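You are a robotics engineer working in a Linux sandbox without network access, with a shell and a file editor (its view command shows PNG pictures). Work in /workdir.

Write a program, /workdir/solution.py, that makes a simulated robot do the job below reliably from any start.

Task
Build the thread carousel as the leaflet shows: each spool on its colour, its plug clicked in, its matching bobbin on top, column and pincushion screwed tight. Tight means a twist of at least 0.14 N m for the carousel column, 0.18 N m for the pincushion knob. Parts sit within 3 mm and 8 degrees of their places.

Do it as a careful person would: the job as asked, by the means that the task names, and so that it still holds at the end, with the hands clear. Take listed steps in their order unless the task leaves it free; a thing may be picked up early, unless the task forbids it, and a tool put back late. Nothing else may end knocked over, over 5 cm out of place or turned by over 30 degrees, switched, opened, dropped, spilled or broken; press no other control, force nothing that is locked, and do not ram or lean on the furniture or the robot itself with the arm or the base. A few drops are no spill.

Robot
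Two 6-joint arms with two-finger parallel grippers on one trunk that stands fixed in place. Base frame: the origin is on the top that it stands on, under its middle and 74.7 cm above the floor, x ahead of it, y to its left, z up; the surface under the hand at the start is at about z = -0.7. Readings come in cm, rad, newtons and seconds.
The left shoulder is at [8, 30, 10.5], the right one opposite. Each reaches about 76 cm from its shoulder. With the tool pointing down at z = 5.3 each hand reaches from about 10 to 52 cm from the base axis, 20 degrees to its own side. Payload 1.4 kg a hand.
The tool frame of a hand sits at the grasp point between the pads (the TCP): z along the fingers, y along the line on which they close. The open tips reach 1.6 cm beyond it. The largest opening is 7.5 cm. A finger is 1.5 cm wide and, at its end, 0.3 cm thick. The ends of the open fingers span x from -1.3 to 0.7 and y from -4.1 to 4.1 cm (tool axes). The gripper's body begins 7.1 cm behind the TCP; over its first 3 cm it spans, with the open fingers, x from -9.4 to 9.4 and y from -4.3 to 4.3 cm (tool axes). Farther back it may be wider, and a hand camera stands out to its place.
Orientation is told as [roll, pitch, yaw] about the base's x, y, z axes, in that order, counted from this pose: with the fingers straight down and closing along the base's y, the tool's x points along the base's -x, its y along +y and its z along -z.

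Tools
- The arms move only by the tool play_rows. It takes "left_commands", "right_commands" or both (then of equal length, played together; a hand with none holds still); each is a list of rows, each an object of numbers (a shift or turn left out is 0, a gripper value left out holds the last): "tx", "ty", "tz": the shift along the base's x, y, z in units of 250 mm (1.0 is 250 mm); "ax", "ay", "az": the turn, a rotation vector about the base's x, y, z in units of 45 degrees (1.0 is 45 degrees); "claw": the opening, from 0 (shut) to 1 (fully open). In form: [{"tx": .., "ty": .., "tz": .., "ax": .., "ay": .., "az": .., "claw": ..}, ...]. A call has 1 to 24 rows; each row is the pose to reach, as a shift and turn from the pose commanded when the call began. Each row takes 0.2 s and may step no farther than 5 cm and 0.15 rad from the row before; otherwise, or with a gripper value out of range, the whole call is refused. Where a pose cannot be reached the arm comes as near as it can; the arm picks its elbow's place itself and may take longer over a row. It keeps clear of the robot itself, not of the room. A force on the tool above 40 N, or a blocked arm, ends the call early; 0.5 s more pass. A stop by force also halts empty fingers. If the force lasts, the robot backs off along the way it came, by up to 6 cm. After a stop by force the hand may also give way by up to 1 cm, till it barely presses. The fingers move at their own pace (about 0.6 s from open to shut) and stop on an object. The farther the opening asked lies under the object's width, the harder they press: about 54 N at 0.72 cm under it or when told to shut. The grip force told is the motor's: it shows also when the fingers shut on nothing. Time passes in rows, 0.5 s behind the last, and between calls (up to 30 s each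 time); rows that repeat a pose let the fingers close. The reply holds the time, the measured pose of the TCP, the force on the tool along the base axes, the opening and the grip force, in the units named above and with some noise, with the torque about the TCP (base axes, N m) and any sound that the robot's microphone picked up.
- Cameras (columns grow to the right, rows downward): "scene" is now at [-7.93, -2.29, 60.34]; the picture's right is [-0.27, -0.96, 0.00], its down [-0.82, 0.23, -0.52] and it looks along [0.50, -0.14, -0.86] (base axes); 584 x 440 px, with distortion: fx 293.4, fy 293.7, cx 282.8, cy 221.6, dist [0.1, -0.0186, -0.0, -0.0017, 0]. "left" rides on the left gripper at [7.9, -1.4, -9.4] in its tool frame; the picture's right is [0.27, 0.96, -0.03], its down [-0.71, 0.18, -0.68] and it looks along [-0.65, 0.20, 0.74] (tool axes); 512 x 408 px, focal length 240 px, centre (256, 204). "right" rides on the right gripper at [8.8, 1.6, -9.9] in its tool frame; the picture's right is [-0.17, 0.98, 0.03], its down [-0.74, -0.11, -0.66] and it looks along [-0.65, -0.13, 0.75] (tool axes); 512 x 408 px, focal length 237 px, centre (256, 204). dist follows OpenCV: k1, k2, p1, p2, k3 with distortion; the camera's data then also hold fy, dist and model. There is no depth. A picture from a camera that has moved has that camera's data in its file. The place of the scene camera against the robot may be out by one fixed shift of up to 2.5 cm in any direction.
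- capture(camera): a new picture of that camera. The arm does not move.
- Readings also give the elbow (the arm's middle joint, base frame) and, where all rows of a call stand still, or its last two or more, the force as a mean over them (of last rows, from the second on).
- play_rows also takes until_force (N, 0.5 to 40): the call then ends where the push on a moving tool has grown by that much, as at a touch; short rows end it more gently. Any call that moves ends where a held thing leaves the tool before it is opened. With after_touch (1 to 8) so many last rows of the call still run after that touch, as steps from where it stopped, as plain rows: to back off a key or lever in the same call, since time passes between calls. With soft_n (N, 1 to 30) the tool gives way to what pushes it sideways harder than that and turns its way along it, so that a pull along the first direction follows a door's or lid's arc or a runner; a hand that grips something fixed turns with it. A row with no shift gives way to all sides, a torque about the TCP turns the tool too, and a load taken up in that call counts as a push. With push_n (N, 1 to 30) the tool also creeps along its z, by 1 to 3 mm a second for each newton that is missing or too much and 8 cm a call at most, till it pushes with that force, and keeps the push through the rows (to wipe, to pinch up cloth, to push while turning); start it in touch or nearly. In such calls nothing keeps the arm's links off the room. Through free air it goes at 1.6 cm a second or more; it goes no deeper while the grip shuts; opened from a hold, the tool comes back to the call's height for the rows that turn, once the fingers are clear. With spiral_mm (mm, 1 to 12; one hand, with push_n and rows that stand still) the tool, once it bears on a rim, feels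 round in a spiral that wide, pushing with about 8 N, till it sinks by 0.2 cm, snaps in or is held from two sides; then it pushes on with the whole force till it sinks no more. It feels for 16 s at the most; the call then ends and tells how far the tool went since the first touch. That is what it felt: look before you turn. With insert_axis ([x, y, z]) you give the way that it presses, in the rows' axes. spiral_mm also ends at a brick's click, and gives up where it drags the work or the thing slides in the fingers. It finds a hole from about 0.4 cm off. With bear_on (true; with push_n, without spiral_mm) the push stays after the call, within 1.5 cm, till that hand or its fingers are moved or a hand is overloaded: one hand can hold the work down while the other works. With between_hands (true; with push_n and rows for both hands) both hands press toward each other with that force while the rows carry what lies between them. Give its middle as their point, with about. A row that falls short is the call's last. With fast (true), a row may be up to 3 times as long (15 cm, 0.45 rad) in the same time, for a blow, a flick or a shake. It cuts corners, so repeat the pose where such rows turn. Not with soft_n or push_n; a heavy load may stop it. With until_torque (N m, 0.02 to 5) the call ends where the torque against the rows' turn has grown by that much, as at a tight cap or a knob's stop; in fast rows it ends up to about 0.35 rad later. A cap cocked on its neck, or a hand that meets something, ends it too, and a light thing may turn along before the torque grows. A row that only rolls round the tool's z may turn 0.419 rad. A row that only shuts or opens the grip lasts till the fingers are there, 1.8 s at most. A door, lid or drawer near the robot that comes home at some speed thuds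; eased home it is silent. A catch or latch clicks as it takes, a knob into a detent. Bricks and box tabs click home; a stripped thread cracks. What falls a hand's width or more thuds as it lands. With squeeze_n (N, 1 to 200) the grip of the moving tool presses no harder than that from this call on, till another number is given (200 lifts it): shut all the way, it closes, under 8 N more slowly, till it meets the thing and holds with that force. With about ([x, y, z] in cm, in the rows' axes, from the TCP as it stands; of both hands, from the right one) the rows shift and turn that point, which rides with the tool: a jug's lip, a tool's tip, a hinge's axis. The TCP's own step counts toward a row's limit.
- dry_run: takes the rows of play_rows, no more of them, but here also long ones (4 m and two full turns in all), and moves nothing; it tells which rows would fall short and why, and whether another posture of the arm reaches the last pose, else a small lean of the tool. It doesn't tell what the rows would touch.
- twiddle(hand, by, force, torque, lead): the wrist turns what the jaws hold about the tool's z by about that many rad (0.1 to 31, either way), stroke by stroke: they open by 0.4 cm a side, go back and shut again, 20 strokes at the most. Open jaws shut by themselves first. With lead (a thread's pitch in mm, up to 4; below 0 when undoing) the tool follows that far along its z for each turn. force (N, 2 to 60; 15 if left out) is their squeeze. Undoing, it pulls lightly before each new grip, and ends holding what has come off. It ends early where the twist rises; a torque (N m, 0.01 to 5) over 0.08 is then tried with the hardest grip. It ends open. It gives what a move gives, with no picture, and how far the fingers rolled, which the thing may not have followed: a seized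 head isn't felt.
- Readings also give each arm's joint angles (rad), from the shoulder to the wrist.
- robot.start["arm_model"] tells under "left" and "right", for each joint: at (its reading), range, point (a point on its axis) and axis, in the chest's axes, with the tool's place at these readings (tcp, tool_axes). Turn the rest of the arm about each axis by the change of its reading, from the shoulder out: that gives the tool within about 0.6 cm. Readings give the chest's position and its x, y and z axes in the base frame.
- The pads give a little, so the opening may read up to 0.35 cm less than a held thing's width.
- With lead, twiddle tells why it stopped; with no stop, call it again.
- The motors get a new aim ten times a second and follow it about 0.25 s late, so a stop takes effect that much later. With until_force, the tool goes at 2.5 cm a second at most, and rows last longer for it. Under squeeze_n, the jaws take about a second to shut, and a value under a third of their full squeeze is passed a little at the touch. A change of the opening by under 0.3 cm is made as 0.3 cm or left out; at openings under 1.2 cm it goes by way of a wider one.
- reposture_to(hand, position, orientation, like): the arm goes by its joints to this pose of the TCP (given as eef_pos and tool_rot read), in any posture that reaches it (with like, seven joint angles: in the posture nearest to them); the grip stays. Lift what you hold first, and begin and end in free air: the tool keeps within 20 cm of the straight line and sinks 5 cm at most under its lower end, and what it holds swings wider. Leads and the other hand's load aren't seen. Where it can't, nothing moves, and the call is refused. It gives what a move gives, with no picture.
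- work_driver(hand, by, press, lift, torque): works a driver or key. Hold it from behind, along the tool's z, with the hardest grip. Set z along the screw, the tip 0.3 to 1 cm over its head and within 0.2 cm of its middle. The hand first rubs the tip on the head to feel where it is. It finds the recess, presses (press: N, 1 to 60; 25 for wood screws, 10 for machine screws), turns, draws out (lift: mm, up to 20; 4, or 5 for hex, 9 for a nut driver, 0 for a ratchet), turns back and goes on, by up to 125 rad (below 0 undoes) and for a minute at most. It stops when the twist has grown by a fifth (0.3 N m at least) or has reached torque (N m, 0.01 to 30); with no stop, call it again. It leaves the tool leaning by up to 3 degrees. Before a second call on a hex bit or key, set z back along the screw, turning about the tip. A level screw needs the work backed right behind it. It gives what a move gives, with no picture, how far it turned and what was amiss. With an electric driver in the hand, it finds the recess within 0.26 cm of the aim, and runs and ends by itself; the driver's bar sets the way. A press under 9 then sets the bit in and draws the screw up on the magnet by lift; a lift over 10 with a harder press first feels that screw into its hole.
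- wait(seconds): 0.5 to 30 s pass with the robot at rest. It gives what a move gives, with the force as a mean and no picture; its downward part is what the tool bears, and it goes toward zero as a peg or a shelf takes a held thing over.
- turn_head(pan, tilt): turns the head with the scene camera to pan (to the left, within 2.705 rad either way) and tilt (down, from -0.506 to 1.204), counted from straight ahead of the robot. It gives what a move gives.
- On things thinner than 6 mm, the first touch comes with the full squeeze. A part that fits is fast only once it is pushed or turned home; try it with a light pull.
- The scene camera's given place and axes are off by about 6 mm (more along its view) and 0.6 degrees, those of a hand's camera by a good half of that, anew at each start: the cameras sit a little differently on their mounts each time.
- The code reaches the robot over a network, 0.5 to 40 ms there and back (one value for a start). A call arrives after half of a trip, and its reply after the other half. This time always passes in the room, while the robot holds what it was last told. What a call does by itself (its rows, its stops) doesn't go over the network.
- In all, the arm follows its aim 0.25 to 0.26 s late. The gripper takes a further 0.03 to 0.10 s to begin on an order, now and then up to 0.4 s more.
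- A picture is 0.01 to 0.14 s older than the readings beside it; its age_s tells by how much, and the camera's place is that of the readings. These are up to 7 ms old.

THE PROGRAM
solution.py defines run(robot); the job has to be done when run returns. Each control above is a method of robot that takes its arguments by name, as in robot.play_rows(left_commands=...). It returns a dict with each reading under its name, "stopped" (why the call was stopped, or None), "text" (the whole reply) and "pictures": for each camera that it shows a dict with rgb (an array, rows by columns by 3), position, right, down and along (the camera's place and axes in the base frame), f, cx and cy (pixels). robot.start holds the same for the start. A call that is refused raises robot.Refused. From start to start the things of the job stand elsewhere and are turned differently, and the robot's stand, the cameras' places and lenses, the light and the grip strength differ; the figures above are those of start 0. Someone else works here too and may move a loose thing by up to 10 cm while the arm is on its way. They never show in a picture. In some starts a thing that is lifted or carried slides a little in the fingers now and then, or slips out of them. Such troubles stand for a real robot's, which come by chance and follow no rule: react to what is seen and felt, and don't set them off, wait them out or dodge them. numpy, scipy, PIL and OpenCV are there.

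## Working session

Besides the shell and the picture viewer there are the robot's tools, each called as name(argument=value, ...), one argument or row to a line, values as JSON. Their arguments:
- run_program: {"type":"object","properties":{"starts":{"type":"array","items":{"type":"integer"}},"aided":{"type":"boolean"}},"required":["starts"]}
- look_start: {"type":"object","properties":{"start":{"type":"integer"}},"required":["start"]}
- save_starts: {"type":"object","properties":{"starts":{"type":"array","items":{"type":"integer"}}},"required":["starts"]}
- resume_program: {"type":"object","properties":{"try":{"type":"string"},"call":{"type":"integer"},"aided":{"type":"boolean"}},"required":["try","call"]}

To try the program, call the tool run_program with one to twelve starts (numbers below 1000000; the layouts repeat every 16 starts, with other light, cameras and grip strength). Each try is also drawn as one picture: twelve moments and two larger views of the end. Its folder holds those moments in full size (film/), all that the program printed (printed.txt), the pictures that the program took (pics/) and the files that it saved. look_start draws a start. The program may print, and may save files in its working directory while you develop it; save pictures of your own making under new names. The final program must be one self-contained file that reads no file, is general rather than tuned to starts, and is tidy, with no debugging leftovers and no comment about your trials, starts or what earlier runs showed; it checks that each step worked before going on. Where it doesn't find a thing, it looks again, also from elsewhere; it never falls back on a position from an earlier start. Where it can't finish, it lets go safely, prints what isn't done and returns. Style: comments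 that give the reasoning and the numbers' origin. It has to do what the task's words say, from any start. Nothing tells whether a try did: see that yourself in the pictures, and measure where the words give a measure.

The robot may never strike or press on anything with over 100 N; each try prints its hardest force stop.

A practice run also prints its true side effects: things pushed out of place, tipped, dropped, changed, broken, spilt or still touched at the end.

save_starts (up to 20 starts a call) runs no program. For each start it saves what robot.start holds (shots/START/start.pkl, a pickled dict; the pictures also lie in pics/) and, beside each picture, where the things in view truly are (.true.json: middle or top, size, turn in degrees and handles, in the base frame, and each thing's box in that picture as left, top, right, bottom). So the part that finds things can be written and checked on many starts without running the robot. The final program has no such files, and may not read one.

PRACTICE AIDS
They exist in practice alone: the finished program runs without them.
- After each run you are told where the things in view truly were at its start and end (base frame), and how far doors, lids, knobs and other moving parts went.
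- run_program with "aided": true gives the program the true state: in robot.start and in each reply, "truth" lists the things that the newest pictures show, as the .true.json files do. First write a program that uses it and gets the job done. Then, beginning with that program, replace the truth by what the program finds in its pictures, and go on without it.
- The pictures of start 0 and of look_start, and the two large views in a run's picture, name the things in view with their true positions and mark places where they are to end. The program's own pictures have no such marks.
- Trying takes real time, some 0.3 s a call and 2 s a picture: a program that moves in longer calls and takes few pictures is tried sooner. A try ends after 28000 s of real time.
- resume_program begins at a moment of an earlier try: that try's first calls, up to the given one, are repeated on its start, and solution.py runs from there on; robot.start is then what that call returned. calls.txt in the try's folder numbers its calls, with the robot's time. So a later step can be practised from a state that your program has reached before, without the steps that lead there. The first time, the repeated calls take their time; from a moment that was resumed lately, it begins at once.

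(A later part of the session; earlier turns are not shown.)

```bash
cd /workdir && cat src/90_build.py
```

```text
# ---------------------------------------------------------------- building

# For each kind, its height over the seat (cm) where it meets its post, where it is surely past the post's chamfer, and
# where only the thread or the click is left.
DEPTHS = {'column': (1.15, 0.8, 0.5), 'spool': (2.4, 1.95, 0), 'plug': (1.44, 1.0, 0.45), 'bobbin': (1.3, 0.85, 0),
          'thimble': (1.6, 1.1, 0), 'dish': (1.45, 1.0, 0), 'knob': (1.05, 0.9, 0.7)}
PITCH = 0.125  # both studs are M8


class Slot:
    """A part's place on the carousel, on top of another part or at a point of the base's deck."""

    def __init__(self, kind, paint=None, at=None, under=None, over=0.0):
        self.kind, self.paint, self.under = kind, paint, under
        self.foot = at if under is None else under.foot + over * EZ
        self.seat = Pose(self.foot + KINDS[kind][0].height / 2 * EZ)
        self.depth, self.entered, self.short = DEPTHS[kind]
        self.thing, self.done = None, False

    def __str__(self):
        return f'{self.paint} {self.kind}' if self.paint else self.kind

    @property
    def spool(self):
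        """The slot of the spool that this one rides on, if any."""
        return self.under and (self.under if self.under.kind == 'spool' else self.under.spool)

    @property
    def height(self):
        """How far its thing is over the seat."""
        return self.thing.seat.p[2] - self.seat.p[2]

    def vacate(self, bench):
        self.thing.leave()
        bench.seat(self.thing, None)
        self.thing, self.done = None, False

    def takes(self, thing):
        return thing.kind == self.kind and not thing.seat and (self.kind not in ('spool', 'bobbin') or thing.paint == self.paint)


def leaflet_steps(paints):
    """The slots in the leaflet's order, given the colours of the base's discs."""
    column = Slot('column', at=DECK * EZ)
    spools = [Slot('spool', paint, at=post) for paint, post in zip(paints, POSTS[1:])]
    plugs = [Slot('plug', spool.paint, under=spool, over=4.5 - 1.44) for spool in spools]
    bobbins = [Slot('bobbin', plug.paint, under=plug, over=2.4) for plug in plugs]
    dish = Slot('dish', under=column, over=8.8)
    return [column, *spools, *plugs, *bobbins, Slot('thimble', at=POSTS[0]), dish, Slot('knob', under=dish, over=0.4)]


def see_carousel(arm):
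    view = arm.look()
    arm.rig.bench.follow_carousel(view)
    return view


def measure(slot, view, highest=FAR):
    """Checks that a slot's thing is on its post and notes how high it sits. Bad news is checked from other sides."""
    rig, thing = view.arm.rig, slot.thing
    for looks_left in (2, 1, 0):
        score, pose = rig.bench.sighted(thing, slot.seat, view, 0.05, slot.depth)
        there, height = (score or 0) > 0.33, max(pose.p[2] - slot.seat.p[2], 0)  # an empty post scores up to 0.25
        note('height', slot, score or 0.0, pose.p[2] - slot.seat.p[2])
        if there and height < highest or not looks_left:
            break
        view = look_over(rig, pose.p, 22, unit(pose.p - view.pose.p), slant=0.8)
        rig.bench.follow_carousel(view)
    if not there:
        slot.vacate(rig.bench)
        raise Setback(f'the {thing} is not on its post')
    rig.bench.seat(thing, slot.seat.shifted(height * EZ))
    if height > highest:
        if not slot.short:  # it has stuck on the way down, so it is to be taken off and put on again
            slot.vacate(rig.bench)
            thing.pose = thing.last
        slot.done = False
        raise Setback(f'the {slot} sits {10 * height:.0f} mm too high')
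    return view


def fit_on(grasp, slot):
    """Lowers the held thing onto its post as far as it goes in this grip, and lets go."""
    arm, thing, bench = grasp.arm, grasp.thing, grasp.arm.rig.bench
    foot, clear = thing.shape.at(0), slot.depth + 0.4
    seat = square(bench.base.pose @ slot.seat, grasp.across)

    def hand(height):
        return seat.shifted(height * EZ) @ arm.grip.inv

    def offset():
        return (arm.pose @ arm.grip)(foot) - seat(foot)

    def lower(height):
        """Whether it goes down to a height. A plug's stem is a tight fit that takes some 6 N."""
        for stir in (0, 0.25):  # where it stands on the post's chamfer, a small circle lets it drop
            arm.sink(hand(height - stir - 0.45 * (thing.kind != 'plug')), stir)
            if thing.kind == 'plug':
                arm.push(arm.postures([hand(height - 0.2)])[0], 8)
            note('lower', stir, offset(), height, arm.value('ft_force'))
            if norm(offset()[:2]) > 0.8:
                raise Setback(f'the {thing} has gone down beside its post')
            if offset()[2] < height:
                return True
        return False

    hover(arm, hand(clear), (2.5, 1.6, 0.8))
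    # Thing and post are lined up in one picture. Its error lies along the line of sight, so that is where to try next.
    for dodge in (0, 0, -0.16, 0.16, 0, -0.32, 0.32):
        for tries_left in (3, 2, 1, 0):
            view = see_carousel(arm)
            see_grip(arm, view)
            seat = square(bench.base.pose @ slot.seat, grasp.across)
            if slot.spool:  # it has a millimetre of play on its pin
                score, spool = bench.sighted(slot.spool.thing, slot.spool.seat, view, 0.1, 0)
                if score is not None and score < 0.2:
                    slot.spool.done = False
                    raise Setback(f'the {slot.spool} does not show in its place')
                seat.p[:2] = spool.p[:2]
            seat.p += dodge * unit((seat.p - view.pose.p) * [1, 1, 0])
            note('align', dodge, offset() - clear * EZ, (arm.pose @ arm.grip).axis, err(arm))
            if arm.pose.angle_to(hand(clear)) > 0.1:  # it has turned in the fingers
                if hand_costs(arm, [hand(slot.short)], arm.gap + 1.6, clear, seat.p, arm.rig.obstacles())[0] == np.inf:
                    raise Setback(f'the {thing} has turned too far in the fingers')
            elif not tries_left or norm(offset()[:2]) < 0.1 and abs(offset()[2] - clear) < 0.3:
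                break
            arm.settle(hand(clear))
        if lower(slot.entered):
            break
        arm.settle(hand(clear))
    else:
        raise Setback(f'the {thing} does not go onto its post')
    bench.seat(thing, slot.seat.shifted(slot.short * EZ))
    slot.thing = thing
    if offset()[2] > slot.short + 0.2:
        lower(slot.short + 0.25)
    if thing.kind == 'plug':
        arm.push(arm.posture, 0)
    let_go(arm)


def press(rig, slot):
    """Holds a plug by its pin and pushes on its collar until it clicks."""
    plug, solids, gap = slot.thing, rig.obstacles([slot.thing]), 2.2
    hands = [square(plug.pose, across) @ grip_of(plug, lean, height=3.05).inv
             for lean in (0, -10, -20, -30) for across in heading(np.arange(24) * 15 * DEG)]
    options = []
    for arm in rig.arms:
        # The wrist's motors are weak, so the push has to pass close by their axes.
        levers = [norm(arm.chain.jacobian(q, arm.chain.tool(q)[0])[3:, 2]) for q in arm.postures(hands)]
        costs = hand_costs(arm, hands, gap, 2.5, plug.pose.p, solids) + 0.15 * np.array(levers)
        options.append((costs.min(), arm, plug.pose.inv @ hands[costs.argmin()]))
    cost, arm, hold = min(options, key=lambda option: option[0])
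    note('press', cost, arm.side)
    if cost == np.inf:
        raise NoWay(f'neither hand can press the {slot}')
    hover(arm, plug.pose @ hold, (3.5, 2.5), gap)
    measure(slot, see_carousel(arm))
    arm.settle(plug.pose @ hold)
    arm.fingers(0, 200)
    start = arm.aimed
    for force in range(12, 43, 5):  # push fits take up to 25 N, and the joints' friction eats a fifth
        with contextlib.suppress(Setback):  # the robot takes the click for the plug's leaving the fingers, and stops
            arm.push(start, force)
        note('push', force, arm.gap, arm.value('ft_force'), arm.pose.p - (plug.pose @ hold).p, rig.sounds)
        if rig.clicked:
            break
    arm.push(start, 0)
    arm.fingers(gap)
    arm.glide(arm.pose.shifted(2.5 * EZ))
    measure(slot, see_carousel(arm), 0.3 if rig.clicked else 0.08)


def stroke_for(rig, thing):
    """The arm, grip and clockwise run of finger directions that turn a thing on the middle stud farthest at one go."""
    best, solids, yaws = (0, None), rig.obstacles([thing]), np.arange(72, 0, -1) * 5 * DEG
    for arm, lean in itertools.product(rig.arms, (0, -10, -20, -30, -40, -50)):
        grip = grip_of(thing, lean, height=8.45 if thing.kind == 'column' else None)
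        hands = [square(thing.pose, across) @ grip.inv for across in heading(yaws)]
        costs = hand_costs(arm, hands, PINCH[thing.kind][2], 0.3, thing.pose.p, solids, watched=False)
        first = costs.argmax()
        good = np.r_[np.roll(costs < 2.2, -first), False]
        ends = np.nonzero(~good)[0]
        k = np.diff(ends).argmax()
        run = yaws[first] - np.arange(ends[k] + 1, ends[k + 1] - 3) * 5 * DEG  # the last 15 degrees are for tightening
        worth = min(len(run), 36) + 0.3 * lean - 0.1 * norm(thing.pose.p - arm.foot)
        if len(run) > 10 and (best[1] is None or worth > best[0]):
            entry = square(thing.pose, heading(run.mean())).shifted(4 * EZ) @ grip.inv
            if arm.margin(arm.postures([entry]))[0] > 0.04:
                best = (worth, (arm, grip, run))
    if best[1] is None:
        raise NoWay(f'neither hand can turn the {thing}')
    return best[1]


def screw(rig, slot):
    """Turns the column or the knob down its stud, stroke by stroke, and tightens it."""
    thing, gap = slot.thing, PINCH[slot.kind][2]
    arm, grip, yaws = stroke_for(rig, thing)
    first, middle, last = yaws[0], yaws.mean(), yaws[-1]
    note('stroke', arm.side, grip.axis, np.ptp(yaws) / DEG)

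    def hand(yaw):
        return square(thing.pose, heading(yaw)) @ grip.inv

    def yaw():
        return middle + wrap(np.arctan2(arm.pose.R[1, 1], arm.pose.R[0, 1]) - middle)

    def arc(start, end, step):
        return [hand(angle) for angle in np.linspace(start, end, int(abs(end - start) / step) + 2)]

    def tighten():
        """Whether steps of 2 degrees with the hardest grip bring the twist up to twice what is asked."""
        start, twists = yaw(), []
        arm.fingers(0, 200)
        for step in range(1, 8):
            arm.follow([arm.pose, hand(start - 0.03 * step)])
            twists.append(arm.twist())
            note('tighten', twists[-1], arm.value('moment'), ((arm.aimed - arm.posture) * 1000).round())
            if twists[-1] > 0.36 and step > 1:
                return True
        return np.mean(twists[-3:]) > 0.27  # the base turned along; that still is half as much again as is asked

    hover(arm, hand(middle), (4,), gap)
    measure(slot, see_carousel(arm))
    arm.settle(hand(middle))
    for stroke in range(int(2 * np.pi * (slot.height + 0.3) / PITCH / (first - last)) + 3):
        arm.follow(arc(yaw(), first, 0.3), fast=True)
        if stroke % 3 == 0:
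            measure(slot, see_carousel(arm))
        arm.settle(hand(first))
        arm.fingers(0, 36 / thing.shape.radius)  # with a friction of 0.45, the pads then slip at about 0.3 N m
        with contextlib.suppress(Setback):  # the stop at the seat
            arm.follow(arc(first, last, 0.13), until_torque=0.25)
        note('turned', (first - yaw()) / DEG, arm.gap, arm.value('gripper_force'), arm.twist())
        rig.bench.seat(thing, slot.seat.shifted(max(slot.height - PITCH * (first - yaw()) / 2 / np.pi, 0) * EZ))
        tight = (yaw() > last + 0.035 or slot.height == 0) and tighten()
        arm.fingers(gap)
        if tight:
            break
    arm.follow(arc(yaw(), middle, 0.3), fast=True)
    arm.glide(hand(middle).shifted(4 * EZ), 0.8)
    measure(slot, see_carousel(arm), 0.22)
    if not tight:
        raise Setback(f'the {thing} is not screwed home')


def fill(rig, slot):
    """Brings a part to its slot and fastens it there."""
    bench = rig.bench
    thing = slot.thing or min(filter(slot.takes, bench.things), key=lambda thing: (thing.setbacks, not thing.pose))
    try:
        for _ in range(6):
            if slot.thing:
                break
            if not thing.pose:
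                seek(rig, thing)
            if thing.kind == 'plug' or not thing.as_usual(thing.pose):  # which end is which shows only from close above
                bench.follow(thing, look_over(rig, thing.pose.p, 19), afresh=True)
            goal = (bench.base.pose @ slot.seat).shifted(slot.short * EZ)
            take, place, stopover = next_carry(rig, thing, goal, slot.depth + 1.3 - slot.short) or make_room(rig, thing)
            pick(take)
            if stopover:
                put_down(place, stopover)
            else:
                rig.sounds.clear()
                fit_on(place, slot)
        if not slot.thing:
            raise Setback(f'the {thing} gets no nearer to its place')
        if slot.kind == 'plug':
            press(rig, slot)
        elif slot.short:
            screw(rig, slot)
        else:
            measure(slot, see_carousel(min(rig.arms, key=lambda arm: norm(arm.pose.p - thing.pose.p))), 0.25)
    except Setback:
        thing.setbacks += 1
        raise
    bench.seat(thing, slot.seat)
    slot.done = True


def inspect(rig, slots):
    """A last look at the top part of each stack, which can only be right if those under it are."""
    view = look_over(rig, rig.bench.base.pose(6 * EZ), 24, slant=0.7)
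    rig.bench.follow_carousel(view)
    for slot in slots:
        if not any(other.under is slot for other in slots):
            view = measure(slot, view, 0.35)


def build(rig, slots):
    """Works on the first slot that isn't done, with the hands drawn back and emptied after each setback."""
    setbacks, upset = collections.Counter(), False
    while slot := next((slot for slot in slots if not slot.done), None):
        try:
            if upset:
                recover(rig)
            checkpoint(rig, slot, slots)
            fill(rig, slot)
            upset = False
            if all(slot.done for slot in slots):
                inspect(rig, slots)
        except Setback as setback:
            note('SETBACK', setback)
            setbacks[slot], upset = setbacks[slot] + 1, True
            if setbacks[slot] == 8:
                raise
            print(f'Setback: {setback}.')


def run(robot):
    rig, slots = Rig(robot), leaflet_steps(THREADS)
    try:
        views = rig.set_up()
        rig.bench.find_all(views, rig.bench.things)
        for thing in rig.bench.things:
            if not thing.pose:  # what isn't known can't be kept clear of
                with contextlib.suppress(Setback):
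                    views = seek(rig, thing, views)
        if not rig.bench.base.pose:
            raise Setback('the base is not to be found')
        slots = leaflet_steps(rig.bench.disc_paints(views))
        build(rig, slots)
    except Setback as setback:
        print(f'Stopped: {setback}.')
        with contextlib.suppress(Setback):
            recover(rig)
    for arm in rig.arms:
        with contextlib.suppress(Setback):
            arm.park()
    undone = [str(slot) for slot in slots if not slot.done]
    print(f'Not done: {", ".join(undone)}.' if undone else 'The carousel is built.')
```

```bash
cd /workdir && cat src/70_plan.py src/80_hand.py
```

```text
# ---------------------------------------------------------------- choosing grips

# Where the pads pinch each kind (cm over its foot), how far back from the fingertips, and the opening to come with.
PINCH = {'column': (6.6, 0.8, 4.8), 'spool': (3.3, 0.8, 5.0), 'plug': (1.9, 0.45, 3.2), 'bobbin': (0.65, 0.4, 3.6),
         'thimble': (1.15, 0.55, 3.4), 'dish': (0.85, 0.5, 7.4), 'knob': (2.5, 0.7, 5.9)}
LEANS = [*range(-140, 141, 10), -65, -55]


def upright(pose):
    return abs(pose.axis[2]) > 0.9


def square(pose, across):
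    """A round thing's pose, spun about its own axis until its y points as near a direction as it can."""
    x = unit(np.cross(across, pose.axis))
    return Pose(pose.p, np.array([x, np.cross(pose.axis, x), pose.axis]).T)


def grounded(thing, pose):
    """A pose raised or lowered until the thing just touches the mat."""
    radii, heights = thing.shape.profile.T
    return Pose((*pose.p[:2], (radii * norm(pose.axis[:2]) - heights * pose.axis[2]).max()), pose.R)


class Grip(Pose):
    """A thing's pose in tool axes, with the opening to come with."""

    def __init__(self, pose, gap):
        super().__init__(pose.p, pose.R)
        self.gap = gap


def grip_of(thing, lean, height=None):
    """The grip in which the fingers close across a thing's axis and lean against that axis.

    At lean 0 the hand comes from the thing's top; below 0 its camera's side sinks toward the thing's foot.
    """
    usual, back, gap = PINCH[thing.kind]
    aside = 0.15 + np.clip(lean / 80, -0.35, 0.35) * (thing.shape.height < 1.5)  # flat things go in the tips' low corner
    return Grip((Pose(thing.shape.at(height or usual), turn(lean * DEG * EY) @ DOWN) @ Pose((aside, 0, back - TIP))).inv, gap)


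def rough_grips(plug):
    """Shallow grips of a lying plug from any side, to fetch it out of a corner. The pads may turn it as they close."""
    frame, grips = square(plug.pose, np.cross(EZ, plug.pose.axis)), []
    for yaw, bank, lean in itertools.product(range(0, 360, 10), range(-16, 17, 8), range(-40, 41, 10)):
        axes = Rotation.from_euler('ZXY', (yaw, bank, lean), degrees=True).as_matrix() @ DOWN
        grip = (Pose(frame(PLUG.at(PINCH['plug'][0])), axes) @ Pose((0.15 + lean / 130, 0, 0.3 - abs(bank) / 200 - TIP))).inv @ frame
        grips.append(Grip(grip, round(2.4 + (PLUG.height - 2 * PLUG.radius) * grip.axis[1] ** 2, 1)))
    return sorted(grips, key=lambda grip: grip.gap)


class Grasp:
    """One arm's way to hold a thing at some place; across is the direction of the thing's y there."""

    def __init__(self, arm, thing, grip, across, cost):
        self.arm, self.thing, self.grip, self.across, self.cost = arm, thing, grip, across, cost

    def hand(self, pose):
        return square(pose, self.across) @ self.grip.inv


def hand_costs(arm, hands, gap, lift, spot, solids, watched=True):
    """How awkward each pose of a hand is that works at a spot and comes straight down by lift; inf if it won't do."""
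    low, high = arm.postures(hands), arm.postures([hand.shifted(lift * EZ) for hand in hands])
    margin, rise = np.minimum(arm.margin(low), arm.margin(high)), np.array([hand.axis[2] for hand in hands])
    able = np.nonzero((margin > 0.06) & (norm(low - high) < 1.5) & (rise < -0.2))[0]
    costs = np.full(len(hands), np.inf)
    if len(able):
        under = [solid for solid in solids if solid.distance(np.r_[spot[:2], solid.pose.p[2]]) < 0]
        around = [solid for solid in solids if solid not in under] + arm.other.limbs(arm.other.rest)
        free = np.minimum(arm.clearance(low[able], around, gap), arm.clearance(high[able], around, gap))
        balls = arm.shape(gap).balls
        points = np.array([hands[k](balls[:, :3]) for k in able])
        over = np.min([solid.distance(points) for solid in under], 0) - balls[:, 3]
        free = np.minimum(free, over[:, balls[:, 2] < -3].min(1) - 0.2)  # the tips are meant to come near what is under
        # The hand's camera should see the spot, and from above: a level view can't tell how far off things are.
        eyes = np.array([hands[k](arm.camera.p) for k in able])
        level = np.maximum([0.45 + hands[k].R[2] @ arm.camera.axis for k in able], 0)
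        blind = 2 * hiddenness(spot, eyes, around) + 6 * level ** 2
        cost = (0.6 / np.clip(free, 0.1, 3) + 0.1 / np.minimum(margin[able], 0.5) + 0.1 * low[able, 5] ** 2
                + 0.7 * (1 + rise[able]) + 0.03 * max(norm(spot - arm.foot) - 42, 0) + watched * blind)
        costs[able] = np.where((free > 0.2) & (over.min(1) > 0.04), cost, np.inf)
    return costs


def grasps(arm, thing, pose, grips, lift, solids):
    """For each of the grips that will do, the best grasp of a thing at a pose."""
    if upright(pose):
        directions = heading(np.arange(24) * 15 * DEG)
        grips = [grip for grip in grips if grip.axis[2] * pose.axis[2] < -0.2]
    else:
        directions = np.outer([1, -1], unit(np.cross(EZ, pose.axis)))
    frames, found = [square(pose, across) for across in directions], {}
    for gap, group in itertools.groupby(grips, lambda grip: grip.gap):
        group = list(group)
        hands = [frame @ back for back in (grip.inv for grip in group) for frame in frames]
        costs = hand_costs(arm, hands, gap, lift, pose.p, solids).reshape(len(group), -1) + 2 * min(abs(group[0].axis[1]), 0.6)
        costs += arm.rig.chance.uniform(0, max(thing.setbacks - 1, 0), costs.shape)  # don't keep failing in the same way
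        found.update({grip: Grasp(arm, thing, grip, directions[row.argmin()], row.min())
                      for grip, row in zip(group, costs) if row.min() < np.inf})
    return found


def best_pair(picks, places):
    """Cost, pick and place of the best way to carry in one grip, from each arm's grasps at both ends."""
    pairs = [(pick[grip].cost + place[grip].cost, pick[grip], place[grip])
             for pick, place in zip(picks, places) for grip in pick if grip in place]
    return min(pairs, key=lambda pair: pair[0], default=(np.inf, None, None))


def stopovers(rig, thing, start, takers, solids):
    """Poses like a given one on free parts of the mat, within easy reach of the arms that are to take it from there."""
    spots = rig.mat_spots()
    spots = spots[(rig.stand.inv(spots)[:, 0] > 11) & (np.abs(rig.stand.inv(spots)[:, 1]) < 42)]
    size = max(thing.shape.radius, thing.shape.height / 2 * (not upright(start)))
    room = np.min([solid.distance(spots + 0.5 * EZ) for solid in solids[1:]], 0) - size
    poses = []
    for arm in takers:
        far = np.maximum(norm(spots - arm.other.foot) - 42, 0) * (norm(start.p - arm.foot) > 50)
        worth = np.minimum(room, 7) - 0.2 * np.abs(norm(spots - arm.foot) - 29) - 0.3 * far - 0.05 * norm(spots - start.p)
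        worth[room < 2.5] = -np.inf
        for _ in range(7):
            spot = spots[worth.argmax()]
            if worth.max() > -np.inf:
                worth[norm(spots - spot) < 7] = -np.inf
                pose = grounded(thing, Pose(spot, start.R))
                poses += [pose.turned(yaw * DEG * EZ, spot) for yaw in range(0, 1 if abs(pose.axis[2]) > 0.99 else 360, 20)]
    return poses


def next_carry(rig, thing, goal=None, lift=0):
    """The next carry on a thing's way to a goal: the pick, the place, and the stopover (None if it goes straight).

    A stopover on the mat hands it to the other arm, or turns it so that one grip can then stand it up.
    Without a goal, it just gets the thing out of the way.
    """
    solids, start = rig.obstacles([thing]), thing.pose
    grips = [grip_of(thing, lean) for lean in LEANS if upright(start) or abs(lean) >= 20]

    def at(pose, choices=(grips, grips), lift=3):
        return [grasps(arm, thing, pose, choice, lift, solids) if pose else {} for arm, choice in zip(rig.arms, choices)]

    picks, places = at(start), at(goal, lift=lift)
    best = (*best_pair(picks, places), None)
    if best[0] > (2.6 if upright(start) else 3.4):  # else two carries can't be the easier way
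        if thing.kind == 'plug' and all(grasp.cost > 2 for pick in picks for grasp in pick.values()):
            for pick, rough in zip(picks, at(start, [rough_grips(thing)] * 2)):
                pick.update({grasp.grip: grasp for grasp in sorted(rough.values(), key=lambda grasp: grasp.cost)[:12]})
        able = [arm for arm, pick in zip(rig.arms, picks) if pick]
        poses = stopovers(rig, thing, start, able and ([arm for arm, place in zip(rig.arms, places) if place] or able), solids)
        if goal and start.axis[2] < 0.9 and thing.kind not in ('plug', 'column'):
            # It has fallen over. So near the mat a hand can turn it by 80 degrees; from 20 it tips upright by itself.
            hinge = unit(np.cross(start.axis, EZ) + 1e-3 * EY)
            poses += stopovers(rig, thing, start.turned(min(np.arccos(start.axis[2]), 80 * DEG) * hinge, start.p), able, solids)
        for pose in poses:
            onward = min(best_pair(at(pose, places), places)[0], 20 - 15 * pose.axis[2])  # a second stopover may help
            if onward + 1.2 < best[0]:
                cost, pick, place = best_pair(picks, at(pose, picks))
                best = min(best, (0.7 * cost + onward + 0.5, pick, place, pose), key=lambda way: way[0])
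    note('plan', thing, best[0], *(best[1] and (best[1].arm.side, best[1].cost, best[2].cost, np.arctan2(best[1].grip.axis[0], -best[1].grip.axis[2]) / DEG, best[1].grip.axis[1]) or ()), best[3] and best[3].p)
    return best[1] and best[1:]


def make_room(rig, thing):
    """A carry that takes a loose part away from beside a thing that no hand can get at."""
    near = [other for other in rig.bench.things if other.kind in PINCH and other.pose and not other.seat and other is not thing]
    for other in sorted(near, key=lambda other: norm(other.pose.p - thing.pose.p) - other.pose.p[2])[:2]:
        carry = norm(other.pose.p - thing.pose.p) < 9 and next_carry(rig, other)
        if carry:
            return carry
    raise NoWay(f'neither hand can carry the {thing}')


# ---------------------------------------------------------------- seeking, taking and putting down

def look_over(rig, spot, distance, avoid=None, slant=0.0):
    """A picture of a spot from above, by the nearer hand that can take one."""
    for arm, more in itertools.product(sorted(rig.arms, key=lambda arm: norm(arm.foot - spot)), (0, 6, 13)):
        arm.other.park()
        view = arm.look_at(spot, distance + more, avoid, slant)
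        if view:
            return view
    raise NoWay('neither camera can look there')


def seek(rig, thing, views=()):
    """Looks for a missing thing, each time where it is likeliest: near its last place, and where no picture shows the mat."""
    bench, spots, views = rig.bench, rig.mat_spots(), list(views)
    odds = 0.002 + 1 / (1 + (norm(spots - thing.last.p) / 11) ** 5) if thing.last else np.ones(len(spots))
    near = np.exp(-(norm(spots[:, None] - spots) / 8) ** 2)
    for view in views:
        odds[bench.covered(spots, view)] *= 0.15
    for k in range(20):
        best = (near @ odds).argmax()
        odds *= 1 - 0.5 * near[best]  # also if the spot can't be seen
        rays = sorted((spots[best] - view.pose.p for view in views), key=norm)
        with contextlib.suppress(NoWay):
            views.append(look_over(rig, spots[best], 36 if thing is bench.base else 29, unit(rays[0]) if rays else None))
            odds[bench.covered(spots, views[-1])] *= 0.15
            bench.review(views[-1])
            bench.find_all(views[-1:], [thing])
        if thing.pose:
            note('SEEK', thing, k + 1, thing.score, thing.pose.p, thing.pose.axis, thing.last and thing.last.p)
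            return views
    raise Setback(f'the {thing} is not to be found')


def hover(arm, pose, heights, gap=None):
    """Travels to above a pose, at the first of the heights that is in reach and free. The other arm makes way first."""
    postures = arm.postures([pose.shifted(height * EZ) for height in heights])
    able = arm.margin(postures) > 0.03
    if not able.any():
        raise NoWay(f'the {arm.side} arm does not reach there')
    arm.other.park()
    arm.travel(postures[able][np.minimum(arm.clearance(postures[able], arm.rig.obstacles(), gap), 0.8).argmax()], gap)


def look_round(arm):
    """A picture before the hand goes down, to see that the things round it still stand where the plan has them."""
    view = arm.look()
    for thing in arm.rig.bench.review(view):
        raise Setback(f'the {thing} has been moved')
    return view


def pick(grasp):
    arm, thing, bench = grasp.arm, grasp.thing, grasp.arm.rig.bench
    hover(arm, grasp.hand(thing.pose), (6, 4, 3), grasp.grip.gap)
    for lift in (2.2, 0):
        bench.follow(thing, look_round(arm) if lift else arm.look())
        arm.settle(grasp.hand(thing.pose).shifted(lift * EZ))
    note('at grasp', (arm.pose.inv @ thing.pose).p - grasp.grip.p)
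    arm.fingers(0, 200)
    note('gap', arm.gap, arm.value('gripper_force'))
    thing.leave()
    if arm.gap < 0.3 * PINCH[thing.kind][2]:
        arm.fingers(grasp.grip.gap)
        raise Setback(f'the fingers missed the {thing}')
    # The pads centre it and square it; along them it stays as it was.
    grip = arm.pose.inv @ thing.last
    axis = unit(grip.axis * [1, 0, 1] + grasp.grip.axis * EY)
    arm.held, arm.planned = thing, grasp.grip
    arm.grip = Pose((grip.p[0], grasp.grip.p[1], grip.p[2]), swing(grasp.grip.axis, axis) @ grasp.grip.R)
    arm.glide(arm.pose.shifted(3 * EZ))


def see_grip(arm, view):
    """Measures how the thing lies in the fingers. One picture can't tell how far off it is, so that is kept."""
    hand, shape, view = view.pose @ arm.camera.inv, arm.held.shape, view.past(arm.rig.bench.solids())
    was, axes = hand @ arm.grip, hand.R @ swing(EZ, unit((arm.grip.p - arm.camera.p) * [1, 0, 1]))
    if view.share(shape, was) < 0.3:
        return
    slid = view.search(shape, [was.turned(angle * DEG * axes[:, 1], hand(0.9 * EZ)) for angle in range(-24, 25, 6)],
                       np.outer(np.arange(-1.2, 1.21, 0.06), axes[:, 0]))[0][1]
    kept, slid = (fit([view], shape, pose, [0.08, 0.05, 0, 0.05, 0.1, 0.05], axes=axes, reaches=(4, 3, 2, 1.5, 1.5))
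                  for pose in (was, slid))
    pose = slid if view.scores(shape, slid)[0] > max(view.scores(shape, kept)[0] + 0.12, 0.5) else kept
    note('SLID' if pose is slid or norm(pose.p - was.p) > .12 else 'grip', arm.held, view.scores(shape, kept)[0], view.scores(shape, slid)[0], (pose.p - was.p) @ hand.R, turn_of(swing(was.axis, pose.axis)) @ hand.R / DEG, arm.gap)
    arm.grip = hand.inv @ Pose(pose.p, swing(was.axis, pose.axis) @ was.R)


def let_go(arm):
    arm.held = None
    arm.fingers(arm.planned.gap)
    arm.glide(arm.pose.shifted(3 * EZ), 0.8)


def put_down(grasp, pose):
    arm, thing = grasp.arm, grasp.thing
    hand = grasp.hand(pose)
    hover(arm, hand, (3,))
    see_grip(arm, look_round(arm))
    hand = grounded(thing, hand @ arm.grip) @ arm.grip.inv
    arm.settle(hand.shifted(0.3 * EZ))
    arm.sink(hand.shifted(-0.2 * EZ))
    thing.pose, tipped = pose, abs(pose.axis[2] - thing.last.axis[2]) > 0.1
    let_go(arm)
    if tipped:
        thing.leave()


def set_aside(arm):
    """Puts what a hand holds back on the mat, lying as it lay."""
    thing, solids = arm.held, arm.rig.obstacles()
    ways = [(grasp, pose) for pose in stopovers(arm.rig, thing, thing.last, [arm], solids)
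            for grasp in grasps(arm, thing, pose, [arm.planned], 3, solids).values()]
    if not ways:
        raise NoWay(f'there is no place to put the {thing} down')
    put_down(*min(ways, key=lambda way: way[0].cost))


def recover(rig):
    """After a setback: draws the hands up out of the work and empties them."""
    for arm in rig.arms:
        if arm.held and arm.held.seat:  # it stays on its post: a plug would pull its spool off
            arm.held = None
        if not arm.held and arm.value('gripper_force') > 3:
            arm.fingers(arm.gap + 1.6)
        if arm.clearance(arm.posture[None], rig.obstacles(), load=arm.load())[0] < 2:
            arm.glide(arm.pose.shifted(3.5 * EZ), 0.8)
    if not rig.bench.base.pose:
        seek(rig, rig.bench.base)
    for arm in rig.arms:
        if arm.held:
            set_aside(arm)
```

```bash
cd /workdir && cat src/40_arm.py
```

```text
# ---------------------------------------------------------------- an arm

class Setback(Exception):
    """A step didn't work out; the caller looks again and starts it anew."""


class NoWay(Setback):
    """The arm can't get there; it hasn't moved."""


STIFFNESS = np.array([80, 80, 80, 10, 10, 10])  # N m for each rad that a joint is behind its aim


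def hiddenness(spots, eyes, solids):
    """For lines of sight: 0 if one passes the solids by 1.2 cm, up to 1.5 if it goes through one."""
    points = np.linspace(spots, eyes, 12)[1:-1]
    return np.clip(1.2 - np.min([solid.distance(points) for solid in solids], (0, 1)), 0, 1.5)


class Arm:
    """Moves one hand by its true pose on the mat.

    The readings are off by how the arm is mounted and by a fixed angle in each joint (mount and offsets, fitted to
    the pictures), and by some play and sag (residue, taken from the latest picture).
    """

    def __init__(self, rig, side):
        start = rig.robot.start
        self.rig, self.side = rig, side
        self.inward = 1 if side == 'right' else -1  # the sense of a bearing toward the other arm
        self.chain = Chain(start['arm_model'][side], np.array(start['chest position']))
        self.home = self.posture
        self.aim = self.reading  # rows count from the pose last commanded, which the robot doesn't tell
        self.sure = False  # whether that guess has been checked
        self.mount, self.offsets, self.residue = rig.stand, np.zeros(6), Pose()
        self.records = []  # postures as read, each with the hand's pose as seen
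        self.camera = self.reading.inv @ View(start['pictures'][side]).pose
        self.shapes = {}
        self.held, self.grip, self.planned = None, None, None  # the thing in the fingers; its pose in tool axes, true and meant

    def value(self, name):
        return self.rig.state[f'{self.side}_{name}']

    @property
    def other(self):
        return next(arm for arm in self.rig.arms if arm is not self)

    @property
    def gap(self):
        return self.value('finger_gap')

    @property
    def reading(self):
        return Pose(self.value('eef_pos'), Rotation.from_euler('xyz', self.value('tool_rot')).as_matrix() @ DOWN)

    @property
    def posture(self):
        reading = self.reading
        return self.chain.posture(reading.p, reading.R)

    @property
    def pose(self):
        return Pose(*self.places(self.posture))

    @property
    def foot(self):
        return self.mount(self.chain.foot)

    def places(self, postures):
        """The hand's true place and axes at postures as read."""
        p, R = self.chain.tool(postures + self.offsets)
        return self.mount(p) + self.residue.p, self.residue.R @ self.mount.R @ R

    def postures(self, poses):
        """The postures, as read, at which the hand truly has these poses."""
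        back = self.mount.inv
        p, R = np.array([pose.p for pose in poses]), np.array([pose.R for pose in poses])
        return self.chain.posture(back(p - self.residue.p), back.R @ self.residue.R.T @ R) - self.offsets

    def margin(self, postures):
        return np.minimum(self.chain.margin(postures), self.chain.margin(postures + self.offsets))

    def shape(self, gap=None):
        gap = round(self.gap if gap is None else gap, 1)
        if gap not in self.shapes:
            self.shapes[gap] = HandShape(gap, self.camera)
        return self.shapes[gap]

    # ---- clearance

    def limbs(self, posture=None):
        """The arm as solids, for the other one to keep clear of: its links, then its hand."""
        posture = self.posture if posture is None else posture
        shoulder, elbow, wrist, hub = self.mount(self.chain.joints(posture))
        hand, hinge = Pose(*self.places(posture)), self.mount.R @ self.chain.hinge(posture)
        return [Solid.rod(shoulder, elbow, 4.5), Solid.rod(elbow, wrist, 6), Solid.rod(wrist, hub, 4),
                Solid.rod(hub, hub + 6 * hinge, 3.5), Solid.rod(hub, hand((-4.4, 0, -11)), 3.5),
                Solid.rod(hand((-2, 0, -12)), hand(self.camera.p), 2.4),
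                Solid(hand @ Pose((-4, 0, -6.5)), 5.4, self.gap / 2 + 4, 4),
                Solid(hand @ Pose((-1.7, 0, -0.5)), 2.4, self.gap / 2 + 1, 2.1)]

    def clearance(self, postures, solids, gap=None, load=None):
        """How near the hand, its wrist and its load come to the solids and to the arm's own upper link."""
        balls = self.shape(gap).balls
        if load is not None:
            balls = np.vstack([balls, np.c_[load, np.zeros(len(load))]])
        p, R = self.places(postures)
        joints = self.mount(self.chain.joints(postures))
        motor = joints[:, 3] + 5.5 * self.chain.hinge(postures) @ self.mount.R.T
        forearm = [joints[:, 1] * share + joints[:, 2] * (1 - share) for share in (0, 0.3, 0.65, 1)]
        points = np.concatenate([p[:, None] + balls[:, :3] @ R.transpose(0, 2, 1), np.stack([motor] + forearm, 1)], 1)
        radii = np.r_[balls[:, 3], 4, 4, 5, 6, 6]
        link = unit(joints[:, 1] - joints[:, 0])[:, None]
        hand = points[:, :-4] - joints[:, :1]
        along = np.clip((hand * link).sum(2), 0, self.chain.lengths[0])[..., None]
        nearest = (norm(hand - along * link) - radii[:-4]).min(1) - 3.2
        for solid in solids:
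            rows = np.minimum(solid.distance(p - 7 * R[:, :, 2]) - 15, solid.distance(joints[:, 2]) - 32) < nearest
            if rows.any():
                nearest[rows] = np.minimum(nearest[rows], (solid.distance(points[rows]) - radii).min(1))
        return nearest

    def load(self):
        """Points over the held thing, in tool axes."""
        return None if self.held is None else np.vstack([s.corners()[::3] for s in self.held.shape.solids(self.grip)])

    # ---- moving

    def rows(self, postures):
        p, R = self.chain.tool(np.array(postures))
        turns = turn_of(R @ self.aim.R.T)
        for before, vector in zip(turns, turns[1:]):  # the robot blends the vectors, so they must not flip at half a turn
            if norm(vector - before) > np.pi:
                vector -= 2 * np.pi * unit(vector)
        moves = np.c_[(p - self.aim.p) / 25, turns / (45 * DEG)]
        return [dict(zip(('tx', 'ty', 'tz', 'ax', 'ay', 'az'), move)) for move in moves.tolist()]

    def play(self, postures, gap=None, **options):
        """Commands postures, one a row. Where a move is cut short, the robot counts anew from where both hands are."""
        for first in range(0, len(postures), 24):
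            batch = postures[first:first + 24]
            rows = self.rows(batch)
            if gap is not None:
                rows[1:] = [dict(row, claw=float(np.clip(gap / WIDEST, 0, 1))) for row in rows[1:]]
            reply = self.rig.call('play_rows', **{f'{self.side}_commands': rows}, **options)
            trouble = reply['stopped'] or next((reply[key] for key in reply if 'out of reach' in key), None)
            self.aim = Pose(*self.chain.tool(batch[-1]))
            for arm in self.rig.arms if trouble else ():
                arm.aim, arm.sure = arm.reading, False
            if self.held and self.gap < 0.15:
                thing, self.held = self.held, None
                thing.last = Pose((*self.pose.p[:2], thing.last.p[2]), thing.last.R)
                raise Setback(f'the {thing} slipped out of the fingers')
            if trouble:
                raise Setback(f'the {self.side} arm stopped: {trouble}')

    def paced(self, stops, pace=1.0):
        """Postures along straight lines in joint space, no farther apart than a row may step (5 cm, 0.15 rad)."""
        postures = []
        for a, b in zip(stops, stops[1:]):
            p, R = self.chain.tool(np.linspace(a, b, 13))
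            angle = norm(turn_of(R[1:] @ R[:-1].transpose(0, 2, 1))).max()
            count = int(12 * max(norm(np.diff(p, axis=0)).max() / 4.5, angle / 0.14) / pace) + 1
            postures += list(np.linspace(a, b, count + 1)[1:])
        return np.array(postures)

    @property
    def aimed(self):
        return self.chain.posture(self.aim.p, self.aim.R)

    def routes(self, start, goal):
        """Ways to try, as postures to pass: straight, lifted from the shoulder, by the rest posture, then by chance."""
        def lifted(posture, by):
            return posture - by * np.eye(6)[1]

        def drawn_in(posture, roll):
            return np.r_[posture[0], self.rest[1:5], roll]

        yield []
        for by in (0.12, 0.25, 0.4, -0.25, 0.6, -0.5):
            yield [lifted((start + goal) / 2, by)]
            yield [lifted(start, by), lifted(goal, by)]
        yield [drawn_in(start, start[5]), drawn_in(goal, goal[5])]
        chance = np.random.default_rng(0)
        for wide in np.linspace(0.15, 0.7, 120):
            yield [lifted(end, wide / 2) + wide * chance.normal(size=6) * [0.5, 0.5, 0.7, 0.7, 0.7, 1] for end in (start, goal)]

    def travel(self, goal, gap=None):
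        """Takes the arm to a posture by a way that keeps 2 cm from everything, or what its two ends allow."""
        start, load, solids = self.aimed, self.load(), self.rig.obstacles() + self.other.limbs()
        if self.other.held is not None:
            solids += self.other.held.shape.solids(self.other.pose @ self.other.grip)
        ends = self.clearance(np.array([start, goal]), solids, gap, load)
        best = (-FAR, None)
        for stops in self.routes(start, goal) if ends[1] > -0.5 else ():
            stops = [start, *(np.clip(stop, self.chain.low + 0.05, self.chain.high - 0.05) for stop in stops), goal]
            way = self.paced(stops, 0.4)
            gone = np.cumsum(norm(np.diff(self.chain.tool(np.vstack([start, way]))[0], axis=0)))
            wanted = np.minimum(2.0, np.minimum(ends[0] + 0.15 * gone, ends[1] + 0.15 * (gone[-1] - gone)) - 0.3)
            spare = (self.clearance(way, solids, gap, load) - wanted).min()
            if spare > max(best[0], -1.0) and self.can_do(way[np.linspace(0, len(way) - 1, min(len(way), 24)).astype(int)]):
                best = (spare, stops)
            if best[0] >= 0:
                break
        if best[1] is None:
            raise NoWay(f'the {self.side} arm finds no free way')
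        way = [start] * (2 if gap and abs(gap - self.gap) > 0.3 else 1) + list(self.paced(best[1]))  # the fingers go first
        self.play([*way[:-1], goal + 0.3 * (way[-2] - goal), goal], gap)  # the last step is split, to come in gently
        if not self.sure:  # in free air, the hand comes to rest at the commanded pose
            self.shake_down([goal])
            self.aim, self.sure = self.reading, True

    def can_do(self, postures):
        """Asks the robot, which knows its own body better than the solids here."""
        try:
            reply = self.rig.robot.dry_run(**{f'{self.side}_commands': self.rows(postures)})
        except self.rig.robot.Refused:
            return False
        return not any('fall short' in key for key in reply)

    @property
    def rest(self):
        """Drawn back and raised, the hand over the arm's own part of the mat."""
        return np.array([0.15 * self.inward, -2.25, 2.0, -0.25, 0, 0])

    def park(self):
        if norm(self.aimed - self.rest) > 0.08:
            with contextlib.suppress(NoWay):  # the other arm then has to get round it
                self.travel(self.rest)

    def line(self, goal, step=1.5):
        """Postures along the straight line to a pose."""
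        start = self.pose
        if start.angle_to(goal) > 0.5:
            raise Setback('a short move would turn the hand farther than was planned')
        count = int(max(norm(goal.p - start.p) / step, start.angle_to(goal) / 0.09)) + 1
        postures = self.postures([start.toward(goal, (k + 1) / count) for k in range(count)])
        return np.clip(postures, self.chain.low, self.chain.high - 0.025)

    @property
    def dead_band(self):
        """How far friction holds each joint short of its aim (rad), as read after slow moves. It grows with the load."""
        reach = norm((self.chain.joints(self.aimed)[3] - self.chain.foot)[:2])
        return np.array([0.006, 0.004 + 0.00033 * reach, 0.011, 0.011, 0.011, 0.009])

    def track(self, postures, **options):
        """Passes through postures, each joint aimed ahead by what its friction holds it back."""
        lead = 0.8 * self.dead_band * np.tanh(np.diff(np.vstack([self.posture, postures]), axis=0) / 0.002)
        aims = np.clip(postures + lead, self.chain.low, self.chain.high)
        self.play(self.paced([self.aimed, *aims], 3 if options.get('fast') else 1), **options)

    def glide(self, goal, step=1.5):
        self.track(self.line(goal, step))

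    def follow(self, poses, **options):
        self.track(self.postures(poses[1:]), **options)

    def push(self, posture, force):
        """Bears down with a force (N) on what the hand touches at a posture: each joint is aimed ahead by its share."""
        aim = posture - force * self.chain.jacobian(posture, self.chain.tool(posture)[0])[:, 2] / 100 / STIFFNESS
        self.play(self.paced([*np.linspace(self.aimed, aim, 4), *self.shiver([aim, aim], 0.8, 0.4)]))

    def twist(self):
        """The clockwise twist on what the hand grips (N m): the mean of the torque told and of what the roll joint's lag
        behind its aim amounts to. Both hold about 0.08 N m of the joint's own friction."""
        return (self.value('moment')[2] + STIFFNESS[5] * (self.aimed - self.posture)[5] / -self.pose.axis[2]) / 2 - 0.08

    def shiver(self, postures, first, last):
        """Aims that swing about the postures by so many dead bands. This keeps each joint in the middle of its band,
        and the fingertips some 0.7 mm from their aim instead of 5. Neighbouring joints swing against each other."""
        size = np.linspace(first, last, len(postures)) * (-1.0) ** np.arange(len(postures))
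        return [*(postures + np.outer(size, self.dead_band * [1, 1, -1, 1, -1, 1])), postures[-1]]

    def shake_down(self, postures):
        self.play(self.paced([self.aimed, *postures[:-1], *self.shiver([postures[-1]] * 11, 2.2, 0.8)]))

    def settle(self, goal):
        """Brings the hand exactly to a nearby pose. A small miss is mostly chance, a large one mostly the load's sag."""
        postures = self.line(goal)
        for _ in range(3):
            self.shake_down(postures)
            miss = norm((self.reading.p - self.aim.p) * [1, 1, 0.6])
            if miss > 0.14 and _ == 2: note('UNSETTLED', self.reading.p - self.aim.p)
            self.aim, postures = self.aim.toward(self.reading, np.clip(3 * miss, 0.3, 0.85)), postures[-1:]
            if miss < 0.14:
                break

    def sink(self, goal, stir=0.0):
        """Creeps straight to a pose, or round it at a radius."""
        circle = stir * heading(np.arange(10) * 36 * DEG)
        postures = self.postures([goal.shifted(shift) for shift in circle] + [goal]) if stir else self.line(goal, 0.14)
        lead = 0.2 * self.dead_band * np.tanh((postures[-1] - self.posture) / 0.005)
        self.play(self.paced([self.aimed, *self.shiver([*(postures + lead), postures[-1], postures[-1]], 1.6, 1.3)]))

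    def fingers(self, gap, squeeze=None):
        """Opens or shuts the fingers, after taking any strain off the arm."""
        self.play([self.posture] * 2, gap, **({'squeeze_n': squeeze} if squeeze else {}))

    # ---- seeing

    def look(self):
        """Takes a picture, and from the mat's lines in it learns where the hand truly is."""
        view = View(self.rig.robot.capture(camera=self.side)['pictures'][self.side])
        view.arm, view.posture, view.pose = self, self.posture, self.pose @ self.camera
        self.anchor(view)
        if view.anchored and self.records:
            hand = view.pose @ self.camera.inv
            if len(self.records) < 30 and min(norm(view.posture - posture) for posture, _ in self.records) > 0.4:
                self.records.append((view.posture, hand))
                self.calibrate()
            self.is_at(hand)
        return view

    def screen(self, view):
        """Marks what the gripper, the furniture and the arms hide in a picture."""
        view.sight = np.minimum(view.frame(), self.shape().sight(view))
        card = self.rig.stand @ self.rig.leaflet
        v, u = np.nonzero(view.patch(card(CARD), 4))
        depth = (card.p - view.pose.p) @ card.R[:, 0] / (view.rays(np.c_[u, v]) @ view.pose.R.T @ card.R[:, 0])
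        view.sight[v, u] = np.minimum(view.sight[v, u], depth)
        for solid in self.rig.fixtures() + self.other.limbs()[:6] + self.limbs(view.posture)[:1]:
            view.screen(solid.corners())

    def anchor(self, view):
        self.screen(view)
        strokes = strokes_of(view.rgb)
        places = view.on_plane(strokes.mean(1), 0)
        strokes = strokes[view.shows(places) & self.rig.on_mat(places)] if len(strokes) else strokes
        seen = pose_on_grid(view, strokes, *((0.3, 0.01) if self.records else (1.5, 0.07)))
        view.pose, view.anchored = seen or view.pose, seen is not None

    def calibrate(self):
        """Fits the arm's mount and its joints' offsets to the records; what is left is about 1 mm and 0.3 degrees."""
        postures, hands = zip(*self.records)
        seen_p, seen_R = np.array([hand.p for hand in hands]), np.array([hand.R for hand in hands])
        self.residue = Pose()

        def misses(x):
            self.mount = self.rig.stand.turned(x[3:6] * DEG, self.rig.stand(self.chain.foot)).shifted(x[:3])
            self.offsets = x[6:] * [0.1, 0.5, 0.5, 3, 3, 3] * DEG
            p, R = self.places(np.array(postures))
            return np.r_[x, (p - seen_p).ravel() / 0.12, turn_of(R @ seen_R.transpose(0, 2, 1)).ravel() / 0.005]

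        self.misses = misses(least_squares(misses, np.zeros(12), loss='soft_l1', f_scale=2, max_nfev=12).x)

    def look_at(self, spot, distance, avoid=None, slant=0.0):
        """Takes a picture of a spot, if it can at a slant from straight above, and away from a direction to avoid."""
        ray = unit([-0.5, 0, 0.87])  # in tool axes: passes just before the fingertips
        axes = [turn(tilt) @ turn(yaw * EZ) @ DOWN for tilt in lattice(0.75, 0.25) for yaw in np.arange(18) * 20 * DEG]
        poses = [Pose(spot - R @ (self.camera.p + distance * ray), R) for R in axes]
        postures, rays = self.postures(poses), np.array(axes) @ ray
        cost = np.abs(np.arccos(-rays[:, 2]) - slant) * (1 + 3 * slant) + 0.12 * norm(postures - self.posture)
        if avoid is not None:
            cost -= 3 * np.minimum(norm(rays - avoid), 0.6)
        solids = self.rig.obstacles() + self.other.limbs()
        cost += hiddenness(spot - 3.5 * rays, spot - distance * rays, solids)
        for k in [k for k in np.argsort(cost) if self.margin(postures[k]) > 0.08][:60]:
            if self.clearance(postures[k:k + 1], solids, load=self.load())[0] > 3:
                try:
                    self.travel(postures[k], None if self.held else WIDEST)
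                    return self.look()
                except NoWay:
                    continue

    def is_at(self, pose):
        self.residue = Pose()
        model = self.pose
        self.residue = Pose(pose.p - model.p, pose.R @ model.R.T)

    def find_camera(self, pictures):
        """The camera sits some mm from where its data say; the open fingers in its pictures tell where."""
        fingers = Wire([chain(side, 0.15) for side in pair(FINGER_OUTLINE, self.gap)])
        views = [View(picture) for picture in pictures]
        for view in views:
            view.pose = self.camera
        guesses = [Pose(self.camera.axis * k) for k in np.arange(-1.2, 1.3, 0.3)]
        shifts = lattice(1.2, 0.06, *self.camera.R.T[:2])
        pose = max((view.search(fingers, guesses, shifts, blur=2)[0] for view in views[:3]), key=lambda r: r[0])[1]
        pose = fit(views, fingers, pose, [0.4] * 3 + [0.003] * 3, Pose(), reaches=(5, 3, 2, 1.5, 1.5))
        self.finger_score = [view.scores(fingers, pose)[0] for view in views], pose.p
        self.camera, self.shapes = pose.inv @ self.camera, {}
```

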